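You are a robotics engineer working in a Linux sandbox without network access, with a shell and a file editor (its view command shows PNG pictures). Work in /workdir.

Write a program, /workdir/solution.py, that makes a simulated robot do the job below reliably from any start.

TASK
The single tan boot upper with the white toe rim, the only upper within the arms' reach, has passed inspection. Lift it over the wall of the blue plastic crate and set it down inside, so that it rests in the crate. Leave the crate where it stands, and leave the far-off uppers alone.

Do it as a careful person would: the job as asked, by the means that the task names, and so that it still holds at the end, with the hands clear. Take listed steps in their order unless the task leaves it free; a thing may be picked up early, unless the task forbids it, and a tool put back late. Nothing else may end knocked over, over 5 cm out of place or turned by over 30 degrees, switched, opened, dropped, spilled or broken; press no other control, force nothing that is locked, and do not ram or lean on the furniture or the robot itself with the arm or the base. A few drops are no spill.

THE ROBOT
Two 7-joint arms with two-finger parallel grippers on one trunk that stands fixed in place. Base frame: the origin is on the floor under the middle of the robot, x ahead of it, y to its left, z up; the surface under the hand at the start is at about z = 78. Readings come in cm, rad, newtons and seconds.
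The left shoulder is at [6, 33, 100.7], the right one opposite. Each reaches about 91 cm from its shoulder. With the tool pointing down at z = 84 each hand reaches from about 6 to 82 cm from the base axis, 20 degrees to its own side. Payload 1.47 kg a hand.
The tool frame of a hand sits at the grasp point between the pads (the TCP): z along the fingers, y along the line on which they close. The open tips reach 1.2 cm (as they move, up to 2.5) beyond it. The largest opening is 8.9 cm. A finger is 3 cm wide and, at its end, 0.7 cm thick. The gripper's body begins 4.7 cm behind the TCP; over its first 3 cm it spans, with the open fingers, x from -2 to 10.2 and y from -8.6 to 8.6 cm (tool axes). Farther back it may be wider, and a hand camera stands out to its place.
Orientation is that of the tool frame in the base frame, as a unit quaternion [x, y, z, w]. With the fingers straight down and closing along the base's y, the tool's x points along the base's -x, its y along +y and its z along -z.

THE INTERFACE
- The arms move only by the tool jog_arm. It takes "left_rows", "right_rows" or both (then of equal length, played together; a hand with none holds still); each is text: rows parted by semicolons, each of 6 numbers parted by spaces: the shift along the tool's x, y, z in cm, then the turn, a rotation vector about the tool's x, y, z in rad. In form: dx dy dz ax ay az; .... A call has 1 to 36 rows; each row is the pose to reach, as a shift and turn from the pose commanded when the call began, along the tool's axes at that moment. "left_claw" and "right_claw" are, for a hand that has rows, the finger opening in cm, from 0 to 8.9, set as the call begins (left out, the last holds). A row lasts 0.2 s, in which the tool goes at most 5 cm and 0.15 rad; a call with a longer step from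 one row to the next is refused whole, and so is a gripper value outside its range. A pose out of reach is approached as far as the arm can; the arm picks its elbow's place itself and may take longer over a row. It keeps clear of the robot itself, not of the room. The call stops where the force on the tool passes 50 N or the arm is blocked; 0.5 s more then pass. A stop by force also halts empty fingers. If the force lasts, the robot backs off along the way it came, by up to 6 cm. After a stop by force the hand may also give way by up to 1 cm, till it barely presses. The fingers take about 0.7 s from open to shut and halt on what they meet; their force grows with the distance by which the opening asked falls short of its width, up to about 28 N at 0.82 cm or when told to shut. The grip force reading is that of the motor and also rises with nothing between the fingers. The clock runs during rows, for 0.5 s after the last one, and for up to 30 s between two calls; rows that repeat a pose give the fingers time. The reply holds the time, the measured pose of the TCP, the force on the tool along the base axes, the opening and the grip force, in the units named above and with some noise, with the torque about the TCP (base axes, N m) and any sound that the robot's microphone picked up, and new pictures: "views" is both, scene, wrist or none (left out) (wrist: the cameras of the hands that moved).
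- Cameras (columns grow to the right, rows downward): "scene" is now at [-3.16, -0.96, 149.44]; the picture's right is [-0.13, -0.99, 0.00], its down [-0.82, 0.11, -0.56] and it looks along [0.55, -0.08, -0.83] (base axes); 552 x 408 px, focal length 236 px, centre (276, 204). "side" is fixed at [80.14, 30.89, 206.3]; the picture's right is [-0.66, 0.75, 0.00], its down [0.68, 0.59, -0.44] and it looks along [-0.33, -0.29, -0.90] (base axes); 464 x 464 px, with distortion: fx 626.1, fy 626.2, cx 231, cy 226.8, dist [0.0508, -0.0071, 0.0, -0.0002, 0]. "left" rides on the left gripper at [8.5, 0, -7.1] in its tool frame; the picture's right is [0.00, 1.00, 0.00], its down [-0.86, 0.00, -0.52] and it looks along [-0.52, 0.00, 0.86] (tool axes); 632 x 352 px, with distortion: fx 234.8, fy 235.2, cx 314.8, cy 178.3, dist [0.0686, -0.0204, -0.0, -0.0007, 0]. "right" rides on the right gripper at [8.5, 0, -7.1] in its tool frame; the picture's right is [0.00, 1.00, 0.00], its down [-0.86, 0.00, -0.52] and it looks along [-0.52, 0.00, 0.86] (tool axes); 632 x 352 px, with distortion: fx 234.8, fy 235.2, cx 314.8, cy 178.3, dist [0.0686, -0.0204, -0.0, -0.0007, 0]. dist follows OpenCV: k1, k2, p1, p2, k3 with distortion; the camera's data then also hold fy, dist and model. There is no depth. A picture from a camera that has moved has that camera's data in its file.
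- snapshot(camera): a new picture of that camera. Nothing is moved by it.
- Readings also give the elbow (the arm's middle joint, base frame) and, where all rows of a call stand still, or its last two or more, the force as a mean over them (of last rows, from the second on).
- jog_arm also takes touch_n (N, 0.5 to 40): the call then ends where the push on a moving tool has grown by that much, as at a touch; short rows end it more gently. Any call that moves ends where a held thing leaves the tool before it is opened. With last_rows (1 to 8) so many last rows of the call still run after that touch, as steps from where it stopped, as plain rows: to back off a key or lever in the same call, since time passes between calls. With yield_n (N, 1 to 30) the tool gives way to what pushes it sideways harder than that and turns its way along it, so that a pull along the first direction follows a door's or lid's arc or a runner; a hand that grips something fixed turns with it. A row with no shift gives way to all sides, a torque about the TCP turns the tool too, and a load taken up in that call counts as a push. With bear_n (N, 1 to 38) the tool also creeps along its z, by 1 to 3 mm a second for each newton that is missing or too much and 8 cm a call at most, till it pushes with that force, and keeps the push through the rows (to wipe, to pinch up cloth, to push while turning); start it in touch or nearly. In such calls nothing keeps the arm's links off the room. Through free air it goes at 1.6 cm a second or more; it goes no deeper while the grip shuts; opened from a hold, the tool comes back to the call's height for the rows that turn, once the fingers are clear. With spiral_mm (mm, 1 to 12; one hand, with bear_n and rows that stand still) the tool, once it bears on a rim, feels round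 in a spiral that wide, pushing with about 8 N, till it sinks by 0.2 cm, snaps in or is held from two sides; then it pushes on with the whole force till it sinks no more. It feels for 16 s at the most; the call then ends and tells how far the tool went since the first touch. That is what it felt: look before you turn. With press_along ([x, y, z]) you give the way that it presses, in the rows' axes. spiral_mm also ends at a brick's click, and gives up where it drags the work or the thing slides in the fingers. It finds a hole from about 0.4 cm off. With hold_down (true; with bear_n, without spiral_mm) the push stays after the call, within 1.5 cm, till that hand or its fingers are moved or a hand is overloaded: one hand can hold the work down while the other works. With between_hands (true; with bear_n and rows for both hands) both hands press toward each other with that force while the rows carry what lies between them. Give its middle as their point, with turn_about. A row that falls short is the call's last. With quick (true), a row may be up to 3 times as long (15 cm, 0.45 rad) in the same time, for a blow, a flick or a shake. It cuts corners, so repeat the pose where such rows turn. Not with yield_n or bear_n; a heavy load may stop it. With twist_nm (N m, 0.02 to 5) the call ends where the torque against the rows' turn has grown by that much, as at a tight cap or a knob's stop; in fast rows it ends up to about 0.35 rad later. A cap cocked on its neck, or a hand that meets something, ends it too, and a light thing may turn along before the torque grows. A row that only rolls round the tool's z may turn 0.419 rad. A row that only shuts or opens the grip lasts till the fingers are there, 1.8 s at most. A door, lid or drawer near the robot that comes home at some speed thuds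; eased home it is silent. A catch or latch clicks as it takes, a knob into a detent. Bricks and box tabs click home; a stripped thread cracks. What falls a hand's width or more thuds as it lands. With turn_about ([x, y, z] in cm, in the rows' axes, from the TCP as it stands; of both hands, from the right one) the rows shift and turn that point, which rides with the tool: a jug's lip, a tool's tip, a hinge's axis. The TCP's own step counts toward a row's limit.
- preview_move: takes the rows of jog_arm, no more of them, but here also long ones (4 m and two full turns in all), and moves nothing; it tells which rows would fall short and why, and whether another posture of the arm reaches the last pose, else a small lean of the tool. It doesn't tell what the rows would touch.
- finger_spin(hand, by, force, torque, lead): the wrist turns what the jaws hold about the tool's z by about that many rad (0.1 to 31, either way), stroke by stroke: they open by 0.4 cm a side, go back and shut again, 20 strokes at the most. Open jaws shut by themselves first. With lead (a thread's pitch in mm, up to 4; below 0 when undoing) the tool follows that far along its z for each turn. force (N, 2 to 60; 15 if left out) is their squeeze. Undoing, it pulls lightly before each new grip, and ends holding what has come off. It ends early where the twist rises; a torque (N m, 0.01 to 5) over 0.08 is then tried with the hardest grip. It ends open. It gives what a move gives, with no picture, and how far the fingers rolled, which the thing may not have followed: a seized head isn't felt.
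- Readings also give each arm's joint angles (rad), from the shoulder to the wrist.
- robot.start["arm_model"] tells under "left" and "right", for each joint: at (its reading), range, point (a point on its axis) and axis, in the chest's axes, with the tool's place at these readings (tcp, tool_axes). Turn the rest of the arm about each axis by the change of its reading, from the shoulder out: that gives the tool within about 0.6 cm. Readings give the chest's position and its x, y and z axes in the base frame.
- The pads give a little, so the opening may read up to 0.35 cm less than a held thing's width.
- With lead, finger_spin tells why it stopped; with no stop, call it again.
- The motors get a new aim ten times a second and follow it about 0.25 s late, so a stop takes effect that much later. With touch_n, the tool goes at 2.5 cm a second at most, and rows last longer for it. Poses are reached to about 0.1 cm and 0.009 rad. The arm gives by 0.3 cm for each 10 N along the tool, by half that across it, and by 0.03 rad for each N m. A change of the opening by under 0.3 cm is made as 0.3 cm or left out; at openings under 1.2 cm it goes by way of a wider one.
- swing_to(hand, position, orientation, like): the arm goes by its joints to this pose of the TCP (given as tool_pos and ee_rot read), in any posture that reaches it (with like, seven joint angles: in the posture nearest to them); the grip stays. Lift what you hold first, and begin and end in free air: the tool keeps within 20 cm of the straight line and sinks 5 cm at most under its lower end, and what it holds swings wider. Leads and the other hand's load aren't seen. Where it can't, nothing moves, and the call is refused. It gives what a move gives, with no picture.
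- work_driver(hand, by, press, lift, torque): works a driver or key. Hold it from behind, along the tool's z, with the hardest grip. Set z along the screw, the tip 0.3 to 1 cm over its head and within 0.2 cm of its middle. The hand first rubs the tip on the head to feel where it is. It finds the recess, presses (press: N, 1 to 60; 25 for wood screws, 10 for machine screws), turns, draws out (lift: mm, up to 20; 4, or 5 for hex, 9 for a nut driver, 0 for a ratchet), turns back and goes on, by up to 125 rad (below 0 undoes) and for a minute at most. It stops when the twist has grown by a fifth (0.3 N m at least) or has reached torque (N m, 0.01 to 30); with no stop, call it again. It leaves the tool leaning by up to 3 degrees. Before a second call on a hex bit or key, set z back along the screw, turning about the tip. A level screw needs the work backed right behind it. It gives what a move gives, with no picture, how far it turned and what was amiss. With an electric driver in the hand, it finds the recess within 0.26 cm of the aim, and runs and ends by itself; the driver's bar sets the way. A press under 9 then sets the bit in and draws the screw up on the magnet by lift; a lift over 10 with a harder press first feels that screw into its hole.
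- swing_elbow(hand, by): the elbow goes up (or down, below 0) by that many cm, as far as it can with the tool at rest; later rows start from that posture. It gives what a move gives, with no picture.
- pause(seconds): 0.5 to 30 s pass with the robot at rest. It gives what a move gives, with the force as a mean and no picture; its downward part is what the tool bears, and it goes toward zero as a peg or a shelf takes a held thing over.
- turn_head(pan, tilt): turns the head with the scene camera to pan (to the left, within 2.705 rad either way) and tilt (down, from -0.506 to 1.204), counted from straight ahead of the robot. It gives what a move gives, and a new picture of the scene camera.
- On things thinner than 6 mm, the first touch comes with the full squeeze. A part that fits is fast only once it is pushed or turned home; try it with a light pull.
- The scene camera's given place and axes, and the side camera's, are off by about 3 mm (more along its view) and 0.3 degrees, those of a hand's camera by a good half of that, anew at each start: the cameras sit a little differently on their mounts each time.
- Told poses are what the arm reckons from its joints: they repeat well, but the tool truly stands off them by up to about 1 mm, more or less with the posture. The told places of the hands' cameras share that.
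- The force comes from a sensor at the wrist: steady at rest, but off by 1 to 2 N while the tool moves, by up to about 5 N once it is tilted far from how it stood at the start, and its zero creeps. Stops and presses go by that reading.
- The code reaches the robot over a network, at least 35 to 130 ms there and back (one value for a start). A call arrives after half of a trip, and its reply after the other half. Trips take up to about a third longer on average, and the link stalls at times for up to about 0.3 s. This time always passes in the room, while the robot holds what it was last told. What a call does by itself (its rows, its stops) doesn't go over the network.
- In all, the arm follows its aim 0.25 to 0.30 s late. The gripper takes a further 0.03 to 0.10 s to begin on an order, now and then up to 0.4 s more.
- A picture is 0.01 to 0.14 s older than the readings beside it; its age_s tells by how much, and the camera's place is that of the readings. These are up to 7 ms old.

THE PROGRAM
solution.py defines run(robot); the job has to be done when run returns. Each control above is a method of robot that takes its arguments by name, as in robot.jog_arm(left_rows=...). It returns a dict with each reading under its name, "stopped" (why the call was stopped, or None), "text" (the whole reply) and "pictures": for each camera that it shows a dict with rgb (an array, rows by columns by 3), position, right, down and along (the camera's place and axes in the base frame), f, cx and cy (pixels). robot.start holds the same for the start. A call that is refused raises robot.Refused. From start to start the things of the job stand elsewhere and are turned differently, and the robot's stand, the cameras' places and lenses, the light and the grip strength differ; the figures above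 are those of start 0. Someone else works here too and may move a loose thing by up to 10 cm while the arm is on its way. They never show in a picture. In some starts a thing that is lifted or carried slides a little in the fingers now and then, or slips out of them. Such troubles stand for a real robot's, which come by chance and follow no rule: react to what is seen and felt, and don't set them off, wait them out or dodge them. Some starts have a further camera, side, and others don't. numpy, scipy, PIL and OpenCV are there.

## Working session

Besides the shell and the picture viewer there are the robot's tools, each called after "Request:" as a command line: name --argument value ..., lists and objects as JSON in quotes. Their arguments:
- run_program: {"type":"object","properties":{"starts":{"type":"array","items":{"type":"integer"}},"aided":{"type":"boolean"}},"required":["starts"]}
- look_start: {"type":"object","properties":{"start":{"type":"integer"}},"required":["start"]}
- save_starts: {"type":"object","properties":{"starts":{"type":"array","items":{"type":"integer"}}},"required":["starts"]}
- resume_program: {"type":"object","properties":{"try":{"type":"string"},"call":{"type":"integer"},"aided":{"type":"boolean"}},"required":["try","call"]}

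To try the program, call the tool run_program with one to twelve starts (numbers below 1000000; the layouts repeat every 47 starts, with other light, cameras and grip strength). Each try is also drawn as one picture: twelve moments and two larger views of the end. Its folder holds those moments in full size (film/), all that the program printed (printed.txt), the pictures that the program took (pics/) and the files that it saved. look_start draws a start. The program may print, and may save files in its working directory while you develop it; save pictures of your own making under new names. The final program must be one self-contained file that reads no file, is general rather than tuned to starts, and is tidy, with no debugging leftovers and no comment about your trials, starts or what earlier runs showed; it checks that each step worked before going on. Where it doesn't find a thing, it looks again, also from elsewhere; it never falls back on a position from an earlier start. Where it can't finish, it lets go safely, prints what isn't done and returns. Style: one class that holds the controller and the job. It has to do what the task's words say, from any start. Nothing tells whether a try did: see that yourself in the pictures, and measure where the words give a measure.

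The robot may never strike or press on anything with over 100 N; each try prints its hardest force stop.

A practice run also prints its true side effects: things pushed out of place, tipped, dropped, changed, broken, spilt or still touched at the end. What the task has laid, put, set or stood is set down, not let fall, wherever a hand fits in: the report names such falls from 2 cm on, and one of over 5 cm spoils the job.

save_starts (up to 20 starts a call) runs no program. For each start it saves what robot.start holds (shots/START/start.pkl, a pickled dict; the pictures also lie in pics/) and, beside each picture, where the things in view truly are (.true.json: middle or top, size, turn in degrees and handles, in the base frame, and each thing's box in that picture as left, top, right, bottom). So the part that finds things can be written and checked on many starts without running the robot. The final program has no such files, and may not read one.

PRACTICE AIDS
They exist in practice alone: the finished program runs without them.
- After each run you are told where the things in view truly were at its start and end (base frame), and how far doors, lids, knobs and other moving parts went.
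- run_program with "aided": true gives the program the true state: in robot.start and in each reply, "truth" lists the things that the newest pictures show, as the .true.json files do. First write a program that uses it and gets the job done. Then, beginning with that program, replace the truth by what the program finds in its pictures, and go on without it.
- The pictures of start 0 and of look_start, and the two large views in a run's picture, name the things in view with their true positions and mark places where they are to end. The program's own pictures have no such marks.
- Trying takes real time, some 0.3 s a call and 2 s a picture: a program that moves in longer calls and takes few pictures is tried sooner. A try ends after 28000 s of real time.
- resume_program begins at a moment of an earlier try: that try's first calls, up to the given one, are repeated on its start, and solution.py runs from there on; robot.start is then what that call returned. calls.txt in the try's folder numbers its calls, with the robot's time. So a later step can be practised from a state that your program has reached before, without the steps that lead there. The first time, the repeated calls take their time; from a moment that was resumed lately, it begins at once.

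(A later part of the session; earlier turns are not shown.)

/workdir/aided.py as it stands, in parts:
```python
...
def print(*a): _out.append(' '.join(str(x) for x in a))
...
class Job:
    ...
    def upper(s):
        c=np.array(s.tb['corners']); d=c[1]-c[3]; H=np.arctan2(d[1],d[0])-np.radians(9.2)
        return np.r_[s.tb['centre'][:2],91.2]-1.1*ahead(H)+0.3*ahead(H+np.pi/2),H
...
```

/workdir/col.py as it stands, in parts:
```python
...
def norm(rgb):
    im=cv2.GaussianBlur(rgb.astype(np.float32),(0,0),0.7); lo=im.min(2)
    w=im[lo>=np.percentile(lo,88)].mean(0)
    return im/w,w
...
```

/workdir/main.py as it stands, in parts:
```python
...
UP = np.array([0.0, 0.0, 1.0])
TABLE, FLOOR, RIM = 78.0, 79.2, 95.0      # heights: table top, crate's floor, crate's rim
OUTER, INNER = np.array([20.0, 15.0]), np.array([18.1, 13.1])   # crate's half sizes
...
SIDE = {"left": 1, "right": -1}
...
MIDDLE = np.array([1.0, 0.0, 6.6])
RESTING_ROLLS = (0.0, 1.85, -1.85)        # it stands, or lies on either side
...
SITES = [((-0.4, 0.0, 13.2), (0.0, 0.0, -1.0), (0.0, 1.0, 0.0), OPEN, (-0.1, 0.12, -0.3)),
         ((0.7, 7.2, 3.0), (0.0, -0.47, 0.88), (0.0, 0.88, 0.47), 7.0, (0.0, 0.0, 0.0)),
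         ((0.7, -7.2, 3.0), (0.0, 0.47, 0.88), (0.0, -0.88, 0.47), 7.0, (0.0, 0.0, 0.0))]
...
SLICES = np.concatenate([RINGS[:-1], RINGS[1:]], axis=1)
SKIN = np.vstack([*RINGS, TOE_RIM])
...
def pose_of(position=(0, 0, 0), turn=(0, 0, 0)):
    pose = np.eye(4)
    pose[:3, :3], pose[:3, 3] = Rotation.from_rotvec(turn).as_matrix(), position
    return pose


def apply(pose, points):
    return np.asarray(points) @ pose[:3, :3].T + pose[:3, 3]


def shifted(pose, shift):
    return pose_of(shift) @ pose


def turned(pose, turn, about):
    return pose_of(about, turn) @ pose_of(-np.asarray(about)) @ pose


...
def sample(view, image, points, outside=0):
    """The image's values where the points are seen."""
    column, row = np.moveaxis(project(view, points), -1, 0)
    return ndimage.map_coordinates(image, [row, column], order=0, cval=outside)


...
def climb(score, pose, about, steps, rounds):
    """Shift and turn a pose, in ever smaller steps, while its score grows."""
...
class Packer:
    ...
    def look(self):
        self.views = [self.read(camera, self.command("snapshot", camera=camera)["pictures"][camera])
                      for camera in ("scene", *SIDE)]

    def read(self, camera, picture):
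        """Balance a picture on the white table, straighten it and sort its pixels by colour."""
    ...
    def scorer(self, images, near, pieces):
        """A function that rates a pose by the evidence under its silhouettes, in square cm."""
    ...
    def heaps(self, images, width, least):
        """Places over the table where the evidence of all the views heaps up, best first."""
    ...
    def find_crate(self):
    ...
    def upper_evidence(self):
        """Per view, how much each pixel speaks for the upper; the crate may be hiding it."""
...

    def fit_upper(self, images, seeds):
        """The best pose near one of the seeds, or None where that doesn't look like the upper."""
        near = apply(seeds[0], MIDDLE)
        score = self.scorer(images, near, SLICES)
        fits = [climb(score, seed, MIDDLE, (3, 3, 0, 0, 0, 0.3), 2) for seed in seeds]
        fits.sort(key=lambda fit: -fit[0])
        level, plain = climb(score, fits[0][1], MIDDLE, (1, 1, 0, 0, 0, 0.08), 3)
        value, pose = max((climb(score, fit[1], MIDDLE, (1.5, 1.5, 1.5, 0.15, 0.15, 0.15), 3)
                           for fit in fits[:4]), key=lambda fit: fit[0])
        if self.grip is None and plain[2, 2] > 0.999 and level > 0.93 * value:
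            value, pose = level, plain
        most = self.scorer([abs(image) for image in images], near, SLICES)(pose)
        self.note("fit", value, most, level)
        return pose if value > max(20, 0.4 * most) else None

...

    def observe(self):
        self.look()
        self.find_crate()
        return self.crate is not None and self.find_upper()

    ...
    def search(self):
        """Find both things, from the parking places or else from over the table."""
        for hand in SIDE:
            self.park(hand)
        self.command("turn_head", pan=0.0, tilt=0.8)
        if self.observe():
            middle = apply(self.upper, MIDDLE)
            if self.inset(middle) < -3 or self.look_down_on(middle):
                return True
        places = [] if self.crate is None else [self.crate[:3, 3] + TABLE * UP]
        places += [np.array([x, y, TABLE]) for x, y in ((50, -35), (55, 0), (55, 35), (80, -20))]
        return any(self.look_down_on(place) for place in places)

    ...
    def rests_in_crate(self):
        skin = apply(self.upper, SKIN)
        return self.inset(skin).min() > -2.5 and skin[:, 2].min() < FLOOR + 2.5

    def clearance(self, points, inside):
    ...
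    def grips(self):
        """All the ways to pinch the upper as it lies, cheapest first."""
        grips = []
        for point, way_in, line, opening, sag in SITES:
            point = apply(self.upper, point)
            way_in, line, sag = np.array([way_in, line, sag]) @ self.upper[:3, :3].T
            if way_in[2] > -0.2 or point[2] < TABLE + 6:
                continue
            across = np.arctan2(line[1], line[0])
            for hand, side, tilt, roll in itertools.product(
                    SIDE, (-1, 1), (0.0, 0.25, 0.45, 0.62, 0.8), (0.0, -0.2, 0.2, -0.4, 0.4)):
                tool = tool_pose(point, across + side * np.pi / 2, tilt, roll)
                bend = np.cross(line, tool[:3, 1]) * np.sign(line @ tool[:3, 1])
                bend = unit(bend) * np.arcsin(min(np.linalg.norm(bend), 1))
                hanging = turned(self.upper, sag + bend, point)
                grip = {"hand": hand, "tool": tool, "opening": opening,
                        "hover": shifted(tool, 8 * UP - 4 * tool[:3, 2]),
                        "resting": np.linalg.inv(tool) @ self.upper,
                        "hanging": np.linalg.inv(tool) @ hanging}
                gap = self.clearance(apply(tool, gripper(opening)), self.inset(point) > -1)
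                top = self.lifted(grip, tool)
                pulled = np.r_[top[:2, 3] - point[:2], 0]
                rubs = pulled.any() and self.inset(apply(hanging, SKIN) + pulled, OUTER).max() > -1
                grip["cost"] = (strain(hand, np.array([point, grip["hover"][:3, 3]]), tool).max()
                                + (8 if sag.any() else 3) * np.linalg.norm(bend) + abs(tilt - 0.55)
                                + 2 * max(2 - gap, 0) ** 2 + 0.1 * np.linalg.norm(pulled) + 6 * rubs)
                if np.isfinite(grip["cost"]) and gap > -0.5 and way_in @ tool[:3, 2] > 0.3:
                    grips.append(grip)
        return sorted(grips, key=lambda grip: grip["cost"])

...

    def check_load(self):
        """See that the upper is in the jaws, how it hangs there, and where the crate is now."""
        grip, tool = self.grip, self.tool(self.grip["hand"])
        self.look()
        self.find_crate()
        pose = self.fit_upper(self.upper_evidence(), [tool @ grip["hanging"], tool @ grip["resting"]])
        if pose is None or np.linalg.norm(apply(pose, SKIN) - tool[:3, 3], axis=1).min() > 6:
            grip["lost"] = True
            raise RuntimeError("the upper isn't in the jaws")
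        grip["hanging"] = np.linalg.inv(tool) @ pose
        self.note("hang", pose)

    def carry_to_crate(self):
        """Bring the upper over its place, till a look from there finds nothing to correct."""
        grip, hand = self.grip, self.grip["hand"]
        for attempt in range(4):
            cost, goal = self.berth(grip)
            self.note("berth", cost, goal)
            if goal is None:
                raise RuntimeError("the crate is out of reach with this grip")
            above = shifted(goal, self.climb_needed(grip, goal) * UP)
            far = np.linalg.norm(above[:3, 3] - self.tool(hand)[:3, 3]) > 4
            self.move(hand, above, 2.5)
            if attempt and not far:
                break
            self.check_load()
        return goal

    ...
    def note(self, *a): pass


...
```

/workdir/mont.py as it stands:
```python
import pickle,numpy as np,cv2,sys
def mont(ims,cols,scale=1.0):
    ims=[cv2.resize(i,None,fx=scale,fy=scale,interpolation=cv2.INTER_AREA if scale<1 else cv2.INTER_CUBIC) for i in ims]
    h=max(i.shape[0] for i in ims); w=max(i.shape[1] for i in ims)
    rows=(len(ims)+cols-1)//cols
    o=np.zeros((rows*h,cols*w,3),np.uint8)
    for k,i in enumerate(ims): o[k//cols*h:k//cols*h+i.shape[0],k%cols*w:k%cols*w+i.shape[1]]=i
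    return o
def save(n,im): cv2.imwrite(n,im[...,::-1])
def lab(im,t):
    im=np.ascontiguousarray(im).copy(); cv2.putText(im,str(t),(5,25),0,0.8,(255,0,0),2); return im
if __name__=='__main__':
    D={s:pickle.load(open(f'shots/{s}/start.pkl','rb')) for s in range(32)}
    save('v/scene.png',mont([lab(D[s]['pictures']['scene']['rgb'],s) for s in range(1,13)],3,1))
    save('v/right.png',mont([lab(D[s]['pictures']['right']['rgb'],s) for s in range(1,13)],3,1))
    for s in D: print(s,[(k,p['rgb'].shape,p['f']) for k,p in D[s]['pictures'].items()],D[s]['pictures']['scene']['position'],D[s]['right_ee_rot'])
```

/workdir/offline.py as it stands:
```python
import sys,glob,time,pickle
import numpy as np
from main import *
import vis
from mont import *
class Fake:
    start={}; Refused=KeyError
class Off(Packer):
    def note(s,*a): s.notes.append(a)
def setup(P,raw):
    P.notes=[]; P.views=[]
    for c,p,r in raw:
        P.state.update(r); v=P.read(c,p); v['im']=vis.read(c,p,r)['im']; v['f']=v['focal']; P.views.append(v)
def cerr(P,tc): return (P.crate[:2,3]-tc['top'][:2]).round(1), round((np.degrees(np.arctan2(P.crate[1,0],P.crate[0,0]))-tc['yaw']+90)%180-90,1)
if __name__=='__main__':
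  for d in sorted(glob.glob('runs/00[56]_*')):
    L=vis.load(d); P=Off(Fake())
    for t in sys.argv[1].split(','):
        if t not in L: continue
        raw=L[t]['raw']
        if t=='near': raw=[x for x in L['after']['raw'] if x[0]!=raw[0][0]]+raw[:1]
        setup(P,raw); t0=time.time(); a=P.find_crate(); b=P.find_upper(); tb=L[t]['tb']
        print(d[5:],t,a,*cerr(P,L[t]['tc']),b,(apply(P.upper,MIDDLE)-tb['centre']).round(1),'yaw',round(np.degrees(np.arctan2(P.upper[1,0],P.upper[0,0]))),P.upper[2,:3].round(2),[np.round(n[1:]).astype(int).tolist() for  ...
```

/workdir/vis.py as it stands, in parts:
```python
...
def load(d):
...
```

View /workdir/v/log.png

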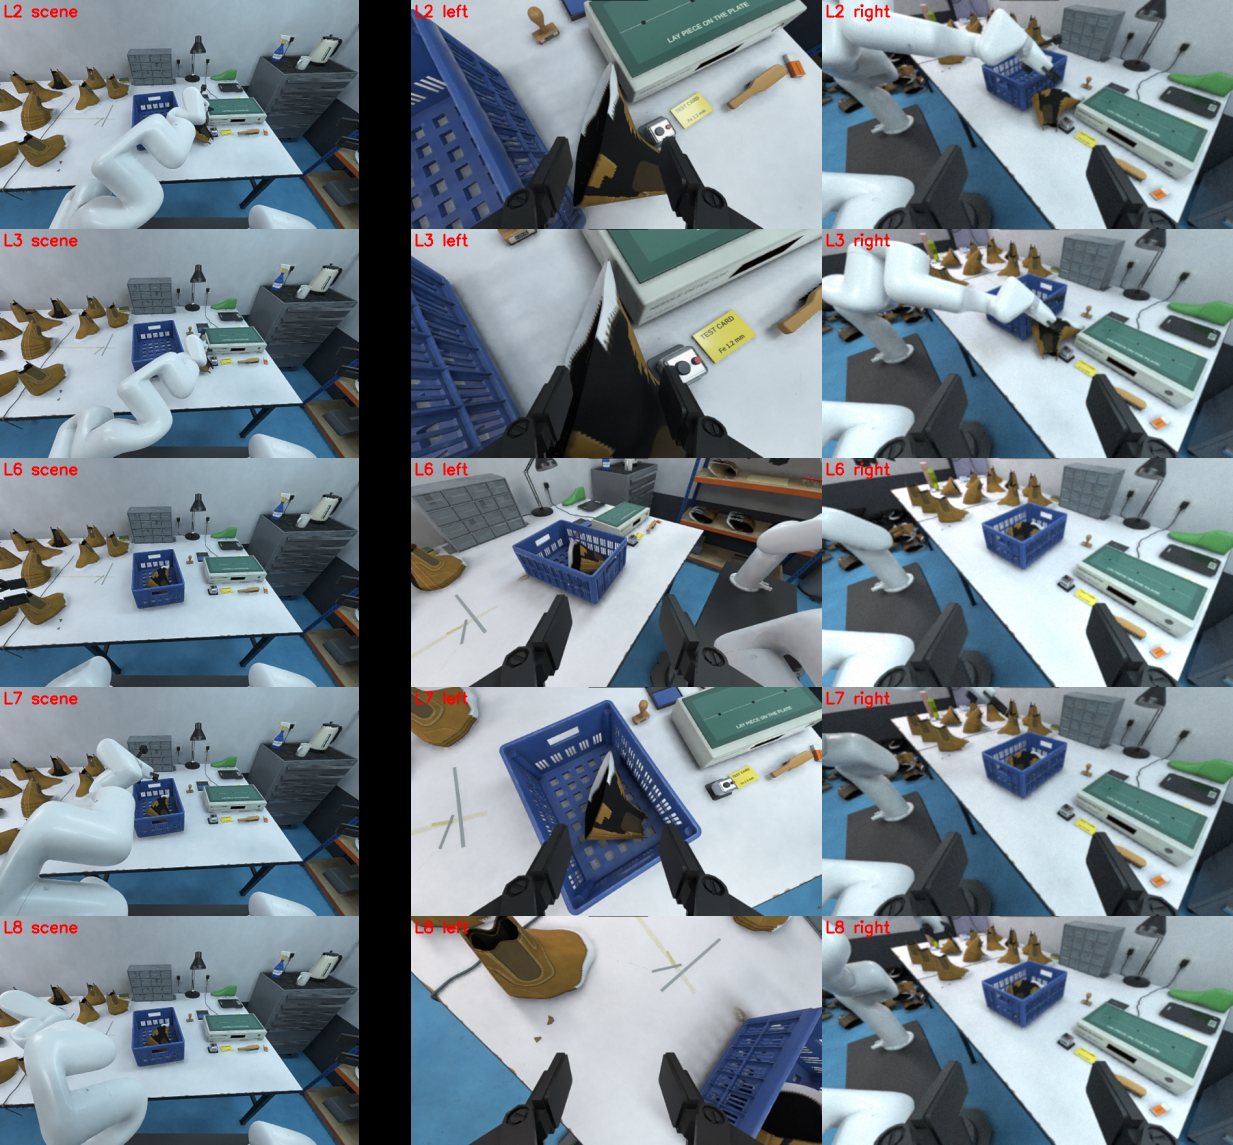

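```bash
cd /workdir && cp main.py main_v1.py && python3 - <<'E'
s=open('main.py').read()
a=s.index("    def fit_upper(self"); b=s.index("    def observe(self)")
s=s[:a]+'''    def doubt(self, pose):
        """What speaks against a pose, in square cm: the upper hangs from the jaws or has support."""
        if self.grip is not None:
            slide = apply(pose, self.grip["site"]) - apply(self.upper, self.grip["site"])
            swing = 3 - (pose[:3, :3] * self.upper[:3, :3]).sum()
            return 4 * max(np.linalg.norm(slide) - 1, 0) + 30 * swing
        skin = apply(pose, SKIN)
        inset = self.inset(skin)
        on_wall = inset.min() < -4 and inset.max() > 2
        return 12 if on_wall else 6 * max(skin[:, 2].min() - FLOOR - 0.5, 0)

    def fit_upper(self, images, seeds):
        """The score and the best pose near one of the seeds; the score is 0 for a poor likeness."""
        near = apply(seeds[0], MIDDLE)
        evidence = self.scorer(images, near, SLICES)

        def score(pose):
            return evidence(pose) - self.doubt(pose)

        fits = [climb(score, seed, MIDDLE, (3, 3, 0, 0, 0, 0.3), 2) for seed in seeds]
        fits.sort(key=lambda fit: -fit[0])
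        level, plain = climb(score, fits[0][1], MIDDLE, (1, 1, 0, 0, 0, 0.08), 3)
        value, pose = max((climb(score, fit[1], MIDDLE, (1.5, 1.5, 1.5, 0.15, 0.15, 0.15), 3)
                           for fit in fits[:4]), key=lambda fit: fit[0])
        if plain[2, 2] > 0.999 and level > 0.93 * value:
            value, pose = level, plain
        most = self.scorer([abs(image) for image in images], near, SLICES)(pose)
        self.note("fit", value, most, level, apply(pose, MIDDLE))
        return (value if value > max(20, 0.4 * most) else 0), pose

    def far_off(self, place):
        """Whether a place belongs to the uppers that are to be left alone."""
        if self.inset(place, OUTER) > 0:
            return False
        return np.hypot(*place[:2]) > 85 or any(np.linalg.norm(place - other) < 18 for other in self.others)

    def find_upper(self):
        images = self.upper_evidence()
        places = self.heaps(images, 8, 0.8)
        if self.others is None:
            self.others = [place for place in places if np.hypot(*place[:2]) > 80 and place[1] > 45]
        fits = []
        if self.upper is not None:
            value, pose = self.fit_upper(images, [self.upper])
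            fits.append((1.15 * value, pose))
        for place in [place for place in places if not self.far_off(place)][:3]:
            ground = FLOOR if self.inset(place) > 0 else TABLE
            seeds = []
            for roll, yaw in itertools.product(RESTING_ROLLS, np.arange(0, 2 * np.pi, np.pi / 6)):
                seed = pose_of(turn=yaw * UP) @ pose_of(turn=(roll, 0, 0))
                middle = np.r_[place[:2], ground + (5.0 if roll else MIDDLE[2])]
                seeds.append(shifted(seed, middle - apply(seed, MIDDLE)))
            fits.append(self.fit_upper(images, seeds))
        fits = [fit for fit in fits if fit[0] and not self.far_off(apply(fit[1], MIDDLE))]
        if fits:
            self.upper = max(fits, key=lambda fit: fit[0])[1]
        return bool(fits)

'''+s[b:]
s=s.replace('''        skin = apply(self.upper, SKIN)
        return self.inset(skin).min() > -2.5 and skin[:, 2].min() < FLOOR + 2.5
''','''        middle = apply(self.upper, MIDDLE)
        return self.inset(middle) > 2 and middle[2] < RIM - 5 and self.inset(apply(self.upper, SKIN)).min() > -4
''')
s=s.replace('''        for point, way_in, line, opening, sag in SITES:
            point = apply(self.upper, point)
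''','''        for site, way_in, line, opening, sag in SITES:
            point = apply(self.upper, site)
''')
s=s.replace('''grip = {"hand": hand, "tool": tool, "opening": opening,''','''grip = {"hand": hand, "tool": tool, "opening": opening, "site": site,''')
a=s.index("    def check_load(self"); b=s.index("    def carry_to_crate(self)")
s=s[:a]+'''    def check_load(self):
        """See that the upper is in the jaws, how it hangs there, and where the crate is now."""
        grip, tool = self.grip, self.tool(self.grip["hand"])
        self.look()
        self.find_crate()
        self.upper = tool @ grip["hanging"]
        value, pose = self.fit_upper(self.upper_evidence(), [self.upper])
        if value:
            grip["hanging"] = np.linalg.inv(tool) @ pose
        self.note("hang", pose)

'''+s[b:]
open('main.py','w').write(s)
E
cat > replay.py <<'E'
import sys,glob,pickle,time
from offline import *
np.set_printoptions(precision=1,suppress=True,linewidth=200)
def looks(d):
    out={}
    for t,c,p,r in pickle.load(open(d+'/log.pkl','rb')): out.setdefault(t,[]).append((c,p,r))
    return out
def ypr(x): return Rotation.from_matrix(x[:3,:3]).as_euler('ZYX',degrees=True).round()
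if __name__=='__main__':
  for d in sorted(glob.glob(sys.argv[1])):
    P=Off(Fake()); L=looks(d); o=[]; grip=None
    for t,raw in L.items():
        setup(P,raw); P.find_crate(); t0=time.time()
        held=[h for h in SIDE if P.state[h+'_opening']<2]
        if held:
            h=held[0]; tool=P.tool(h)
            if grip is None:
                site=min(SITES,key=lambda s:np.linalg.norm(apply(P.upper,s[0])-last[h][:3,3]))
                hang=turned(P.upper,P.upper[:3,:3]@site[4],apply(P.upper,site[0]))
                grip=dict(hand=h,site=site[0],hanging=np.linalg.inv(last[h])@hang,resting=np.linalg.inv(last[h])@P.upper)
            P.grip=grip; P.upper=tool@grip['hanging']; v,pose=P.fit_upper(P.upper_evidence(),[P.upper])
            rel=np.linalg.inv(tool@grip['resting'])@pose
            o.append(f"{t} H{v:.0f}/{P.notes[-1][2]:.0f} {apply(rel,grip['site'])-grip['site']} {ypr(rel)} low{apply(pose,SKIN)[:,2].min()-tool[2,3]:.1f}")
            if v: grip['hanging']=np.linalg.inv(tool)@pose
            P.upper=tool@grip['resting']; P.upper[2,3]-=apply(P.upper,SKIN)[:,2].min()-FLOOR
        else:
            P.grip=grip=None; ok=P.find_upper()
            if len(sys.argv)>2: o.append(f"\n {t} {ok} {apply(P.upper,MIDDLE)} {ypr(P.upper)} {[(round(n[1]),round(n[2]),n[4].round().tolist()) for n in P.notes]} {P.rests_in_crate()} {time.time()-t0:.1f}s")
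        last={h:P.tool(h) for h in SIDE}
    print(d[5:],*o)
E
python3 replay.py 'runs/00[78]*'; python3 replay.py 'runs/009*' v
```

```text
007_start0 L4 H155/210 [ 0.2 -0.4 -0. ] [-13.   2.  -5.] low-14.2 L5 H122/136 [-0.5 -0.5 -0.1] [-22.  -2.  -4.] low-13.6
007_start2 L4 H91/140 [-0.8 -0.5  0.3] [-13.   1.  -1.] low-13.1 L5 H93/117 [-0.8 -0.6  0.3] [-9.  1. -1.] low-13.1
007_start20 L4 H85/123 [ 0.4 -0.7  0.8] [-3.  6. -7.] low-14.5 L5 H91/116 [-0.3 -0.9  1. ] [ 6.  1. -7.] low-12.9
007_start4 L4 H144/186 [-0.1 -0.8  0.7] [-20.   0.  -3.] low-13.1 L5 H99/114 [ 0.5 -0.6 -0.1] [-28.  -1.  -1.] low-13.2
008_start10 L4 H141/179 [ 0.  -0.8  0.7] [-15.   2.  -5.] low-13.3 L5 H96/116 [-0.5 -0.4  0.3] [-33.  -2.   1.] low-12.8
008_start12 L4 H103/149 [-0.5 -0.7  0.4] [-15.   3.  -3.] low-13.7 L5 H120/144 [-0.9 -0.4 -0.4] [-7.  1. -4.] low-14.1
008_start13 L4 H95/138 [-0.9 -1.1  0.7] [-17.   2.   5.] low-13.3 L5 H119/138 [-0.6 -1.2  0.7] [-17.   4.   5.] low-14.0 L6 H121/149 [-0.6 -1.2  0.7] [-17.   4.   5.] low-13.7 L7 H119/139 [-0.6 -1.2  0.7] [-17.   4.   5.] low-13.9 L8 H121/150 [-1.  -1.4  0.3] [-20.   2.   5.] low-13.7
008_start14 L4 H89/130 [ 0.4 -1.3  0.7] [-7.  3. -7.] low-13.8 L5 H108/121 [-0.2 -1.7  0.7] [ 2.  3. -7.] low-13.9
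008_start15 L4 H145/196 [-0.5  0.   0.6] [-18.   0.  -8.] low-13.4 L5 H128/144 [0.3 0.3 0.2] [-20.   0.  -8.] low-13.8
008_start16 L4 H82/128 [-1.  -0.3 -0.1] [-20.  -0.   2.] low-13.4 L5 H118/132 [-1.2 -0.6 -0.1] [-20.  -0.   2.] low-13.5
008_start18 L4 H92/136 [-0.7 -0.9  0.3] [-13.   0.  -4.] low-13.3 L5 H110/130 [-1.6 -0.7  0.6] [-9. -4. -5.] low-13.0
008_start19 L4 H95/138 [-0.7 -0.6  0.3] [-9. -2. -1.] low-12.8 L5 H104/122 [-1.1 -0.8  0.3] [-6. -2. -1.] low-12.8 L6 H106/125 [-0.7 -0.5  0.3] [-6. -2. -1.] low-12.8
008_start22 L4 H91/132 [-0.4 -0.7  0.7] [-13.   2.   1.] low-13.0 L5 H100/118 [-0.6 -0.8  0.7] [-11.   2.   1.] low-13.1
008_start23 L4 H98/136 [-0.5 -0.8 -0. ] [-16.   3.  -2.] low-14.0 L5 H115/140 [-1.1 -0.7  0. ] [-13.   5.   5.] low-14.8 L6 H116/145 [-0.3 -1.2  0. ] [-9.  6.  3.] low-14.9
008_start24 L4 H83/129 [-0.7 -0.4 -0.1] [-11.  -1.  -1.] low-13.3 L5 H108/124 [-1.5 -0.7 -0.1] [-9. -1. -1.] low-13.4
008_start6 L4 H89/134 [-0.8 -0.6  0. ] [-18.   4.  -1.] low-14.4 L5 H127/144 [-0.6 -0.5  1.1] [-5.  3. -3.] low-13.2
009_start2 
 L1 True [ 66.2 -13.5  83. ] [-33.  10. 110.] [(111, 141, [66.0, -13.0, 83.0]), (91, 126, [26.0, -80.0, 85.0])] False 1.1s 
 L2 True [ 66.2 -13.5  83.4] [-33.  11. 111.] [(82, 115, [66.0, -13.0, 83.0]), (77, 107, [66.0, -14.0, 83.0])] False 0.6s 
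 L3 True [ 65.5 -13.5  84.1] [-36.  14. 107.] [(47, 74, [66.0, -13.0, 84.0]), (45, 70, [66.0, -13.0, 84.0])] False 0.7s L4 H56/71 [-0.1 -0.8 -0.5] [-2.  8. 22.] low-14.6 L5 H83/96 [ 0.4 -1.5 -0.2] [ 0. 10. 26.] low-15.6 
 L6 True [69.3 12.3 85.1] [-26.  17. 115.] [(72, 115, [69.0, 12.0, 85.0]), (72, 118, [70.0, 12.0, 85.0])] True 0.5s 
 L7 True [69.3 11.9 85.4] [-26.   9. 114.] [(80, 111, [69.0, 12.0, 85.0]), (32, 84, [46.0, 57.0, 90.0]), (79, 112, [69.0, 12.0, 85.0])] True 1.1s 
 L8 True [68.2 11.2 87.7] [-12.  15. 150.] [(53, 85, [68.0, 11.0, 88.0]), (46, 95, [68.0, 8.0, 89.0]), (10, 65, [22.0, 42.0, 87.0])] True 1.5s 
 L9 True [69.1 12.1 85.3] [-32.   2. 110.] [(108, 125, [69.0, 12.0, 85.0]), (126, 145, [69.0, 12.0, 85.0]), (55, 77, [20.0, -48.0, 83.0])] True 1.0s 
 L10 True [69.5 12.1 85. ] [-28.   8. 115.] [(65, 95, [70.0, 12.0, 85.0]), (63, 94, [70.0, 12.0, 85.0])] True 0.5s 
 L11 True [69.5 12.1 85.3] [-28.  17. 114.] [(30, 61, [70.0, 12.0, 85.0]), (28, 63, [72.0, 14.0, 84.0])] True 0.6s 
 L12 True [69.5 12.1 85. ] [-27.  15. 111.] [(74, 117, [70.0, 12.0, 85.0]), (73, 117, [70.0, 12.0, 85.0])] True 0.4s 
 L13 True [69.1 11.7 85.3] [-26.  11. 117.] [(80, 111, [69.0, 12.0, 85.0]), (79, 110, [69.0, 12.0, 85.0]), (18, 75, [47.0, 55.0, 89.0])] True 1.0s
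```

```bash
cd /workdir && python3 - <<'E'
s=open('main.py').read()
a=s.index("    def far_off(self"); b=s.index("    def find_upper(self)")
s=s[:a]+'''    def table_share(self, place):
        """How much of what is seen round a place is the white table."""
        angle = np.linspace(0, 2 * np.pi, 48, endpoint=False)
        ring = np.c_[place[0] + 16 * np.cos(angle), place[1] + 16 * np.sin(angle), np.full(48, TABLE)]
        seen = np.array([sample(view, ~view["hidden"], ring) for view in self.views])
        light = np.array([sample(view, view["light"], ring) for view in self.views])
        return ((light & seen).any(0) | ~seen.any(0) | (self.inset(ring, OUTER) > 0)).mean()

    def ruled_out(self, place):
        """Whether a place is off the table or among the uppers that are to be left alone."""
        if self.inset(place, OUTER) > 0:
            return False
        self.note("share", place, self.table_share(place))
        return (np.hypot(*place[:2]) > 85 or self.table_share(place) < 0.4
                or any(np.linalg.norm(place - other) < 18 for other in self.others))

'''+s[b:]
s=s.replace("self.far_off(","self.ruled_out(")
open('main.py','w').write(s)
E
cat > share.py <<'E'
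from replay import *
rows=[]
for d in sorted(glob.glob('runs/00[789]*')):
    P=Off(Fake()); L=looks(d)
    for t,raw in L.items():
        setup(P,raw); P.find_crate()
        if any(P.state[h+'_opening']<2 for h in SIDE): continue
        im=P.upper_evidence()
        for p in P.heaps(im,8,0.8)[:6]:
            if P.inset(p,OUTER)<0 and np.hypot(*p[:2])<85: rows.append((round(P.table_share(p),2),d[5:],t,p[:2].round().tolist()))
for d in sorted(glob.glob('runs/006*')):
    P=Off(Fake()); L=vis.load(d); setup(P,L['after']['raw']); P.find_crate(); im=P.upper_evidence()
    for p in P.heaps(im,8,0.8)[:6]:
        if P.inset(p,OUTER)<0 and np.hypot(*p[:2])<85: rows.append((round(P.table_share(p),2),d[5:],'after',p[:2].round().tolist()))
for r in sorted(rows)[:45]: print(float(r[0]),*r[1:])
print(len(rows)); print([ (float(r[0]),r[3]) for r in rows if r[3][1]>30 or r[3][0]<35])
E
python3 share.py
```

```text
0.0 006_start11 after [24.0, -64.0]
0.0 008_start19 L1 [24.0, -64.0]
0.0 008_start19 L7 [24.0, -64.0]
0.06 008_start10 L7 [24.0, 58.0]
0.06 008_start12 L1 [24.0, -64.0]
0.06 008_start12 L6 [24.0, -64.0]
0.17 009_start2 L1 [24.0, -64.0]
0.21 008_start14 L2 [24.0, 40.0]
0.27 008_start15 L1 [24.0, -64.0]
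0.27 008_start15 L3 [24.0, -64.0]
0.27 008_start15 L6 [24.0, -64.0]
0.27 008_start24 L3 [24.0, 28.0]
0.29 008_start14 L3 [24.0, 34.0]
0.29 008_start24 L2 [24.0, 34.0]
0.42 008_start14 L7 [24.0, -64.0]
0.44 009_start2 L9 [24.0, -42.0]
0.46 008_start6 L3 [24.0, 36.0]
0.65 007_start20 L7 [24.0, -50.0]
0.69 008_start23 L3 [36.0, 76.0]
0.75 007_start0 L3 [42.0, -32.0]
0.75 007_start4 L1 [46.0, -30.0]
0.75 007_start4 L3 [48.0, -30.0]
0.75 008_start10 L3 [52.0, -26.0]
0.77 006_start26 after [46.0, -8.0]
0.77 007_start20 L1 [46.0, -34.0]
0.77 008_start12 L3 [48.0, -26.0]
0.77 008_start13 L3 [48.0, -22.0]
0.77 008_start15 L3 [44.0, -30.0]
0.77 008_start18 L7 [48.0, 48.0]
0.77 008_start19 L3 [50.0, -26.0]
0.77 008_start22 L3 [52.0, -24.0]
0.77 008_start24 L1 [46.0, -32.0]
0.79 007_start20 L3 [44.0, -34.0]
0.79 008_start14 L1 [44.0, -34.0]
0.79 008_start14 L3 [44.0, -32.0]
0.79 008_start15 L1 [42.0, -32.0]
0.79 008_start19 L1 [52.0, -28.0]
0.79 008_start23 L1 [46.0, -26.0]
0.79 008_start23 L3 [46.0, -26.0]
0.81 006_start2 after [64.0, -12.0]
0.81 007_start0 L1 [42.0, -32.0]
0.81 007_start0 L2 [44.0, -32.0]
0.81 007_start2 L2 [48.0, -28.0]
0.81 007_start2 L3 [48.0, -28.0]
0.81 008_start10 L1 [50.0, -26.0]
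79
[(0.65, [24.0, -50.0]), (0.06, [24.0, 58.0]), (0.06, [24.0, -64.0]), (0.06, [24.0, -64.0]), (0.21, [24.0, 40.0]), (0.29, [24.0, 34.0]), (0.42, [24.0, -64.0]), (0.27, [24.0, -64.0]), (0.27, [24.0, -64.0]), (0.27, [24.0, -64.0]), (0.77, [48.0, 48.0]), (0.0, [24.0, -64.0]), (0.0, [24.0, -64.0]), (0.69, [36.0, 76.0]), (0.29, [24.0, 34.0]), (0.27, [24.0, 28.0]), (0.46, [24.0, 36.0]), (0.17, [24.0, -64.0]), (0.83, [44.0, 52.0]), (0.44, [24.0, -42.0]), (0.81, [44.0, 50.0]), (0.0, [24.0, -64.0])]
```

```bash
cd /workdir && cat > /tmp/t.py <<'E'
def run(robot):
    still=";".join(["0 0 0 0 0 0"]*5)
    r=robot.jog_arm(left_rows=still,right_rows=still,left_claw=0,right_claw=0)
    o=[]
    for i in range(3):
        o.append((r['left_opening'],r['right_opening'],r['left_finger_force'],r['right_finger_force']))
        r=robot.pause(seconds=0.5)
    print(o)
    print(robot.preview_move(right_rows="-20 0 0 0 0 0;-40 0 0 0 0 0;-70 0 0 0 0 0")['text'])
E
cp /tmp/t.py solution.py; python3 - <<'E'
import pickle,glob
for d in sorted(glob.glob('/workdir/runs/00[789]*')):
    L=pickle.load(open(d+'/log.pkl','rb'))
    print(d[-11:],[(r[h+'_opening'],r[h+'_finger_force']) for t,c,p,r in L for h in ('left','right') if c=='scene' and r[h+'_opening']<2])
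E
```

```text
/007_start0 [(0.4, 27.2), (0.4, 28.3)]
/007_start2 [(0.49, 18.7), (0.49, 18.4)]
007_start20 [(0.45, 28.4), (0.4, 27.4)]
/007_start4 [(0.53, 14.6), (0.55, 14.6)]
008_start10 [(0.56, 18.5), (0.56, 17.2)]
008_start12 [(0.53, 16.9), (0.42, 28.1)]
008_start13 [(0.76, 11.4), (0.72, 10.4), (0.72, 11.0), (0.72, 10.9), (0.72, 10.7)]
008_start14 [(0.45, 26.0), (0.38, 26.8)]
008_start15 [(0.39, 28.0), (0.39, 27.3)]
008_start16 [(0.65, 13.9), (0.59, 14.3)]
008_start18 [(0.4, 28.0), (0.4, 28.0)]
008_start19 [(0.76, 11.2), (0.71, 11.6), (0.71, 11.4)]
008_start22 [(0.57, 15.2), (0.57, 15.4)]
008_start23 [(0.52, 18.2), (0.48, 18.3), (0.48, 18.3)]
008_start24 [(0.59, 13.8), (0.59, 13.9)]
/008_start6 [(0.64, 12.7), (0.64, 11.7)]
/009_start2 [(0.26, 4.0), (0.26, 4.6)]
```

Request:
run_program --starts '[0,15,51]' --aided true

```text
start 0: the program ran to its end; ended at 6 s after 5 calls; force stops 0; side effects: none; picture: runs/010_start0/film.png
truly, at the start (base frame, cm): single boot upper from beside the counter middle [43.1, -35.5, 84.6]; pass crate top [55.4, 13.9, 79.2], turned 174.0 degrees; plastic crate middle [55.4, 13.9, 86.5], turned 174.0 degrees; count key middle [61.9, -28.9, 83.1], slid to -0.0 (shut 0.0, open 0.5); zero key middle [61.8, -30.9, 83.1], slid to -0.0 (shut 0.0, open 0.5); tally counter middle [61.9, -29.7, 80.4], turned -92.0 degrees; detector test card middle [62.5, -39.8, 78.2], turned -86.0 degrees
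truly, at the end (base frame, cm): single boot upper from beside the counter middle [43.1, -35.5, 84.6]; pass crate top [55.4, 13.9, 79.2], turned 174.0 degrees; plastic crate middle [55.4, 13.9, 86.5], turned 174.0 degrees; count key middle [61.9, -28.9, 83.1], slid to -0.0 (shut 0.0, open 0.5); zero key middle [61.8, -30.9, 83.1], slid to -0.0 (shut 0.0, open 0.5); tally counter middle [61.9, -29.7, 80.4], turned -92.0 degrees; detector test card middle [62.5, -39.8, 78.2], turned -86.0 degrees
truly, parts that move: count key slides from 0 (shut) to 5 (open) mm: -0 at the start, -0 to -0 on the way, -0 at the end; zero key slides from 0 (shut) to 5 (open) mm: -0 at the start, -0 to -0 on the way, -0 at the end
[(0.0, 0.0, 22.8, 22.4), (0.0, 0.0, 22.6, 22.9), (0.0, 0.0, 22.5, 22.8)]
right hand would fall short: row 2, 3 (row 2: joint 1 at its end (1 is at the shoulder); short by 11.2 cm and 0.0 rad; no clear posture reaches the last pose from here)

start 15: the program ran to its end; ended at 6 s after 5 calls; force stops 0; side effects: none; picture: runs/010_start15/film.png
truly, at the start (base frame, cm): single boot upper from beside the counter middle [43.2, -34.1, 84.6]; pass crate top [52.9, 20.7, 79.2], turned -91.0 degrees; zero key middle [62.0, -30.0, 83.1], slid to -0.0 (shut 0.0, open 0.5); count key middle [62.1, -28.0, 83.1], slid to -0.0 (shut 0.0, open 0.5); plastic crate middle [52.9, 20.7, 86.5], turned -91.0 degrees; tally counter middle [62.1, -28.8, 80.4], turned -93.0 degrees; detector test card middle [62.5, -38.8, 78.2], turned -87.0 degrees; suede brush middle [59.6, -53.2, 79.4], turned -85.0 degrees; needle detector middle [81.4, -49.0, 82.1], turned -93.0 degrees; detector power key middle [68.5, -64.2, 82.9], slid to -0.0 (shut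 0.0, open 0.2); eraser middle [59.3, -66.2, 78.6], turned -23.0 degrees
truly, at the end (base frame, cm): single boot upper from beside the counter middle [43.2, -34.1, 84.6]; pass crate top [52.9, 20.7, 79.2], turned -91.0 degrees; zero key middle [62.0, -30.0, 83.1], slid to -0.0 (shut 0.0, open 0.5); count key middle [62.1, -28.0, 83.1], slid to -0.0 (shut 0.0, open 0.5); plastic crate middle [52.9, 20.7, 86.5], turned -91.0 degrees; tally counter middle [62.1, -28.8, 80.4], turned -93.0 degrees; detector test card middle [62.5, -38.8, 78.2], turned -87.0 degrees; suede brush middle [59.6, -53.2, 79.4], turned -85.0 degrees; needle detector middle [81.4, -49.0, 82.1], turned -93.0 degrees; detector power key middle [68.5, -64.2, 82.9], slid to -0.0 (shut 0.0, open 0.2); eraser middle [59.3, -66.2, 78.6], turned -23.0 degrees
truly, parts that move: zero key slides from 0 (shut) to 5 (open) mm: -0 at the start, -0 to -0 on the way, -0 at the end; count key slides from 0 (shut) to 5 (open) mm: -0 at the start, -0 to -0 on the way, -0 at the end; detector power key slides from 0 (shut) to 2 (open) mm: -0 at the start, -0 to -0 on the way, -0 at the end
[(0.0, 0.0, 23.4, 22.7), (0.0, 0.0, 22.9, 22.7), (0.0, 0.0, 22.7, 22.7)]
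right hand would fall short: row 1, 2, 3 (row 1: the arm is stretched; short by 0.7 cm and 0.0 rad; no clear posture reaches the last pose from here)

start 51: the program ran to its end; ended at 6 s after 5 calls; force stops 0; side effects: none; picture: runs/010_start51/film.png
truly, at the start (base frame, cm): single boot upper from beside the counter middle [46.9, -32.7, 84.6]; pass crate top [76.7, 8.0, 79.2], turned -7.0 degrees; plastic crate middle [76.7, 8.0, 86.5], turned -7.0 degrees; count key middle [66.1, -27.5, 83.1], slid to -0.0 (shut 0.0, open 0.5); zero key middle [65.9, -29.5, 83.1], slid to -0.0 (shut 0.0, open 0.5)
truly, at the end (base frame, cm): single boot upper from beside the counter middle [46.9, -32.7, 84.6]; pass crate top [76.7, 8.0, 79.2], turned -7.0 degrees; plastic crate middle [76.7, 8.0, 86.5], turned -7.0 degrees; count key middle [66.1, -27.5, 83.1], slid to -0.0 (shut 0.0, open 0.5); zero key middle [65.9, -29.5, 83.1], slid to -0.0 (shut 0.0, open 0.5)
truly, parts that move: count key slides from 0 (shut) to 5 (open) mm: -0 at the start, -0 to -0 on the way, -0 at the end; zero key slides from 0 (shut) to 5 (open) mm: -0 at the start, -0 to -0 on the way, -0 at the end
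[(0.0, 0.0, 23.0, 22.5), (0.0, 0.0, 23.0, 22.2), (0.0, 0.0, 22.8, 22.8)]
right hand would fall short: row 2, 3 (row 2: the arm is stretched; short by 7.1 cm and 0.0 rad; no clear posture reaches the last pose from here)
```

```bash
cd /workdir && cat > solution.py <<'E'
def run(robot):
    still=";".join(["0 0 0 0 0 0"]*5)
    def p(t,r): print(t,r['t'],r['left_opening'],r['left_finger_force'],r['left_contact_force'])
    p('start',robot.pause(seconds=0.5))
    p('wait',robot.pause(seconds=2))
    p('again',robot.jog_arm(left_rows=still,left_claw=0))
    p('again',robot.jog_arm(left_rows="0 0 0 0 0 0",left_claw=0))
    p('open',robot.jog_arm(left_rows="0 0 0 0 0 0",left_claw=2))
    p('shut',robot.jog_arm(left_rows="0 0 0 0 0 0",left_claw=0))
    p('wait',robot.pause(seconds=2))
    p('open',robot.jog_arm(left_rows="0 0 0 0 0 0",left_claw=1.3))
    r=robot.jog_arm(left_rows=still,left_claw=0); p('shut',r); print(r['text'])
E
```

```text
(no output)
```

Request:
resume_program --try "runs/008_start19" --call 19

```text
start 19: the program ran to its end; ended at 51 s after 9 calls; force stops 0; side effects: upper e is still touched; picture: runs/011_start19/film.png
truly, at the start (base frame, cm): single boot upper from beside the counter middle [52.1, -29.5, 84.6]; pass crate top [71.1, 25.5, 79.2], turned -103.0 degrees; count key middle [69.7, -20.2, 83.1], slid to -0.0 (shut 0.0, open 0.5); zero key middle [69.9, -22.2, 83.1], slid to -0.0 (shut 0.0, open 0.5); tally counter middle [69.8, -21.0, 80.4], turned -84.0 degrees; plastic crate middle [71.1, 25.5, 86.5], turned -103.0 degrees; detector test card middle [71.9, -30.9, 78.2], turned -78.0 degrees
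truly, at the end (base frame, cm): single boot upper from beside the counter middle [52.3, -30.0, 84.8]; pass crate top [71.1, 25.5, 79.2], turned -103.0 degrees; zero key middle [69.9, -22.2, 83.1], slid to -0.0 (shut 0.0, open 0.5); count key middle [69.7, -20.2, 83.1], slid to -0.0 (shut 0.0, open 0.5); tally counter middle [69.8, -21.0, 80.4], turned -84.0 degrees; detector test card middle [71.9, -30.9, 78.2], turned -78.0 degrees; suede brush middle [71.4, -45.5, 79.4], turned -76.0 degrees; eraser middle [73.3, -58.4, 78.6], turned -14.0 degrees; detector power key middle [82.0, -54.9, 82.9], slid to -0.0 (shut 0.0, open 0.2); needle detector middle [92.2, -37.7, 82.1], turned -84.0 degrees
truly, parts that move: count key slides from 0 (shut) to 5 (open) mm: -0 at the start, -0 to -0 on the way, -0 at the end; zero key slides from 0 (shut) to 5 (open) mm: -0 at the start, -0 to -0 on the way, -0 at the end; detector power key slides from 0 (shut) to 2 (open) mm: -0 at the start, -0 to -0 on the way, -0 at the end
start 38.0 0.76 12.3 [-0.2, 0.2, 2.0]
wait 40.5 0.76 12.7 [-0.4, 0.2, 2.0]
again 42.1 0.76 12.7 [-0.4, 0.2, 1.9]
again 42.9 0.76 11.8 [-0.3, 0.1, 1.9]
open 43.9 2.16 5.4 [-0.3, 0.1, 2.1]
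shut 45.4 0.56 19.1 [-0.4, 0.9, 0.8]
wait 47.9 0.56 18.5 [-0.4, 0.7, 0.8]
open 48.9 1.55 7.9 [-0.3, 0.6, 2.0]
shut 50.9 0.56 19.5 [-0.3, 0.3, 1.1]
t: 50.9
left_tool_pos: [52.11, -30.83, 91.24]
left_ee_rot: [-0.635, 0.668, -0.267, -0.279]
left_contact_force: [-0.3, 0.3, 1.1]
left_mean force: [-0.31, 0.28, 1.21]
left_torque: [0.05, -0.05, 0.03]
left_opening: 0.56
left_finger_force: 19.5
left_joint angles: [0.602, 0.892, 0.403, 1.21, 0.485, 0.569, -1.194]
left_elbow: [26.1, 16.7, 115.29]
right_tool_pos: [26.1, -45.94, 122.02]
right_ee_rot: [0.704, 0.34, 0.562, -0.271]
right_contact_force: [-0.7, -0.7, -1.1]
right_mean force: [-0.72, -0.82, -1.13]
right_torque: [0.16, -0.13, -0.02]
right_opening: 8.88
right_finger_force: 0.0
right_joint angles: [-0.023, -1.108, -0.871, 2.314, 0.583, 1.553, -1.442]
right_elbow: [-18.79, -36.49, 116.82]
left joints allow a turn about the tool's z of: [2.443, -4.538]
chest position: [-0.0, 0.01, 100.69]
chest axes: [[1.0, 0.0, 0.0], [0.0, 1.0, 0.0], [0.0, 0.0, 1.0]]
head pan, tilt: [0.0, 0.801]
```

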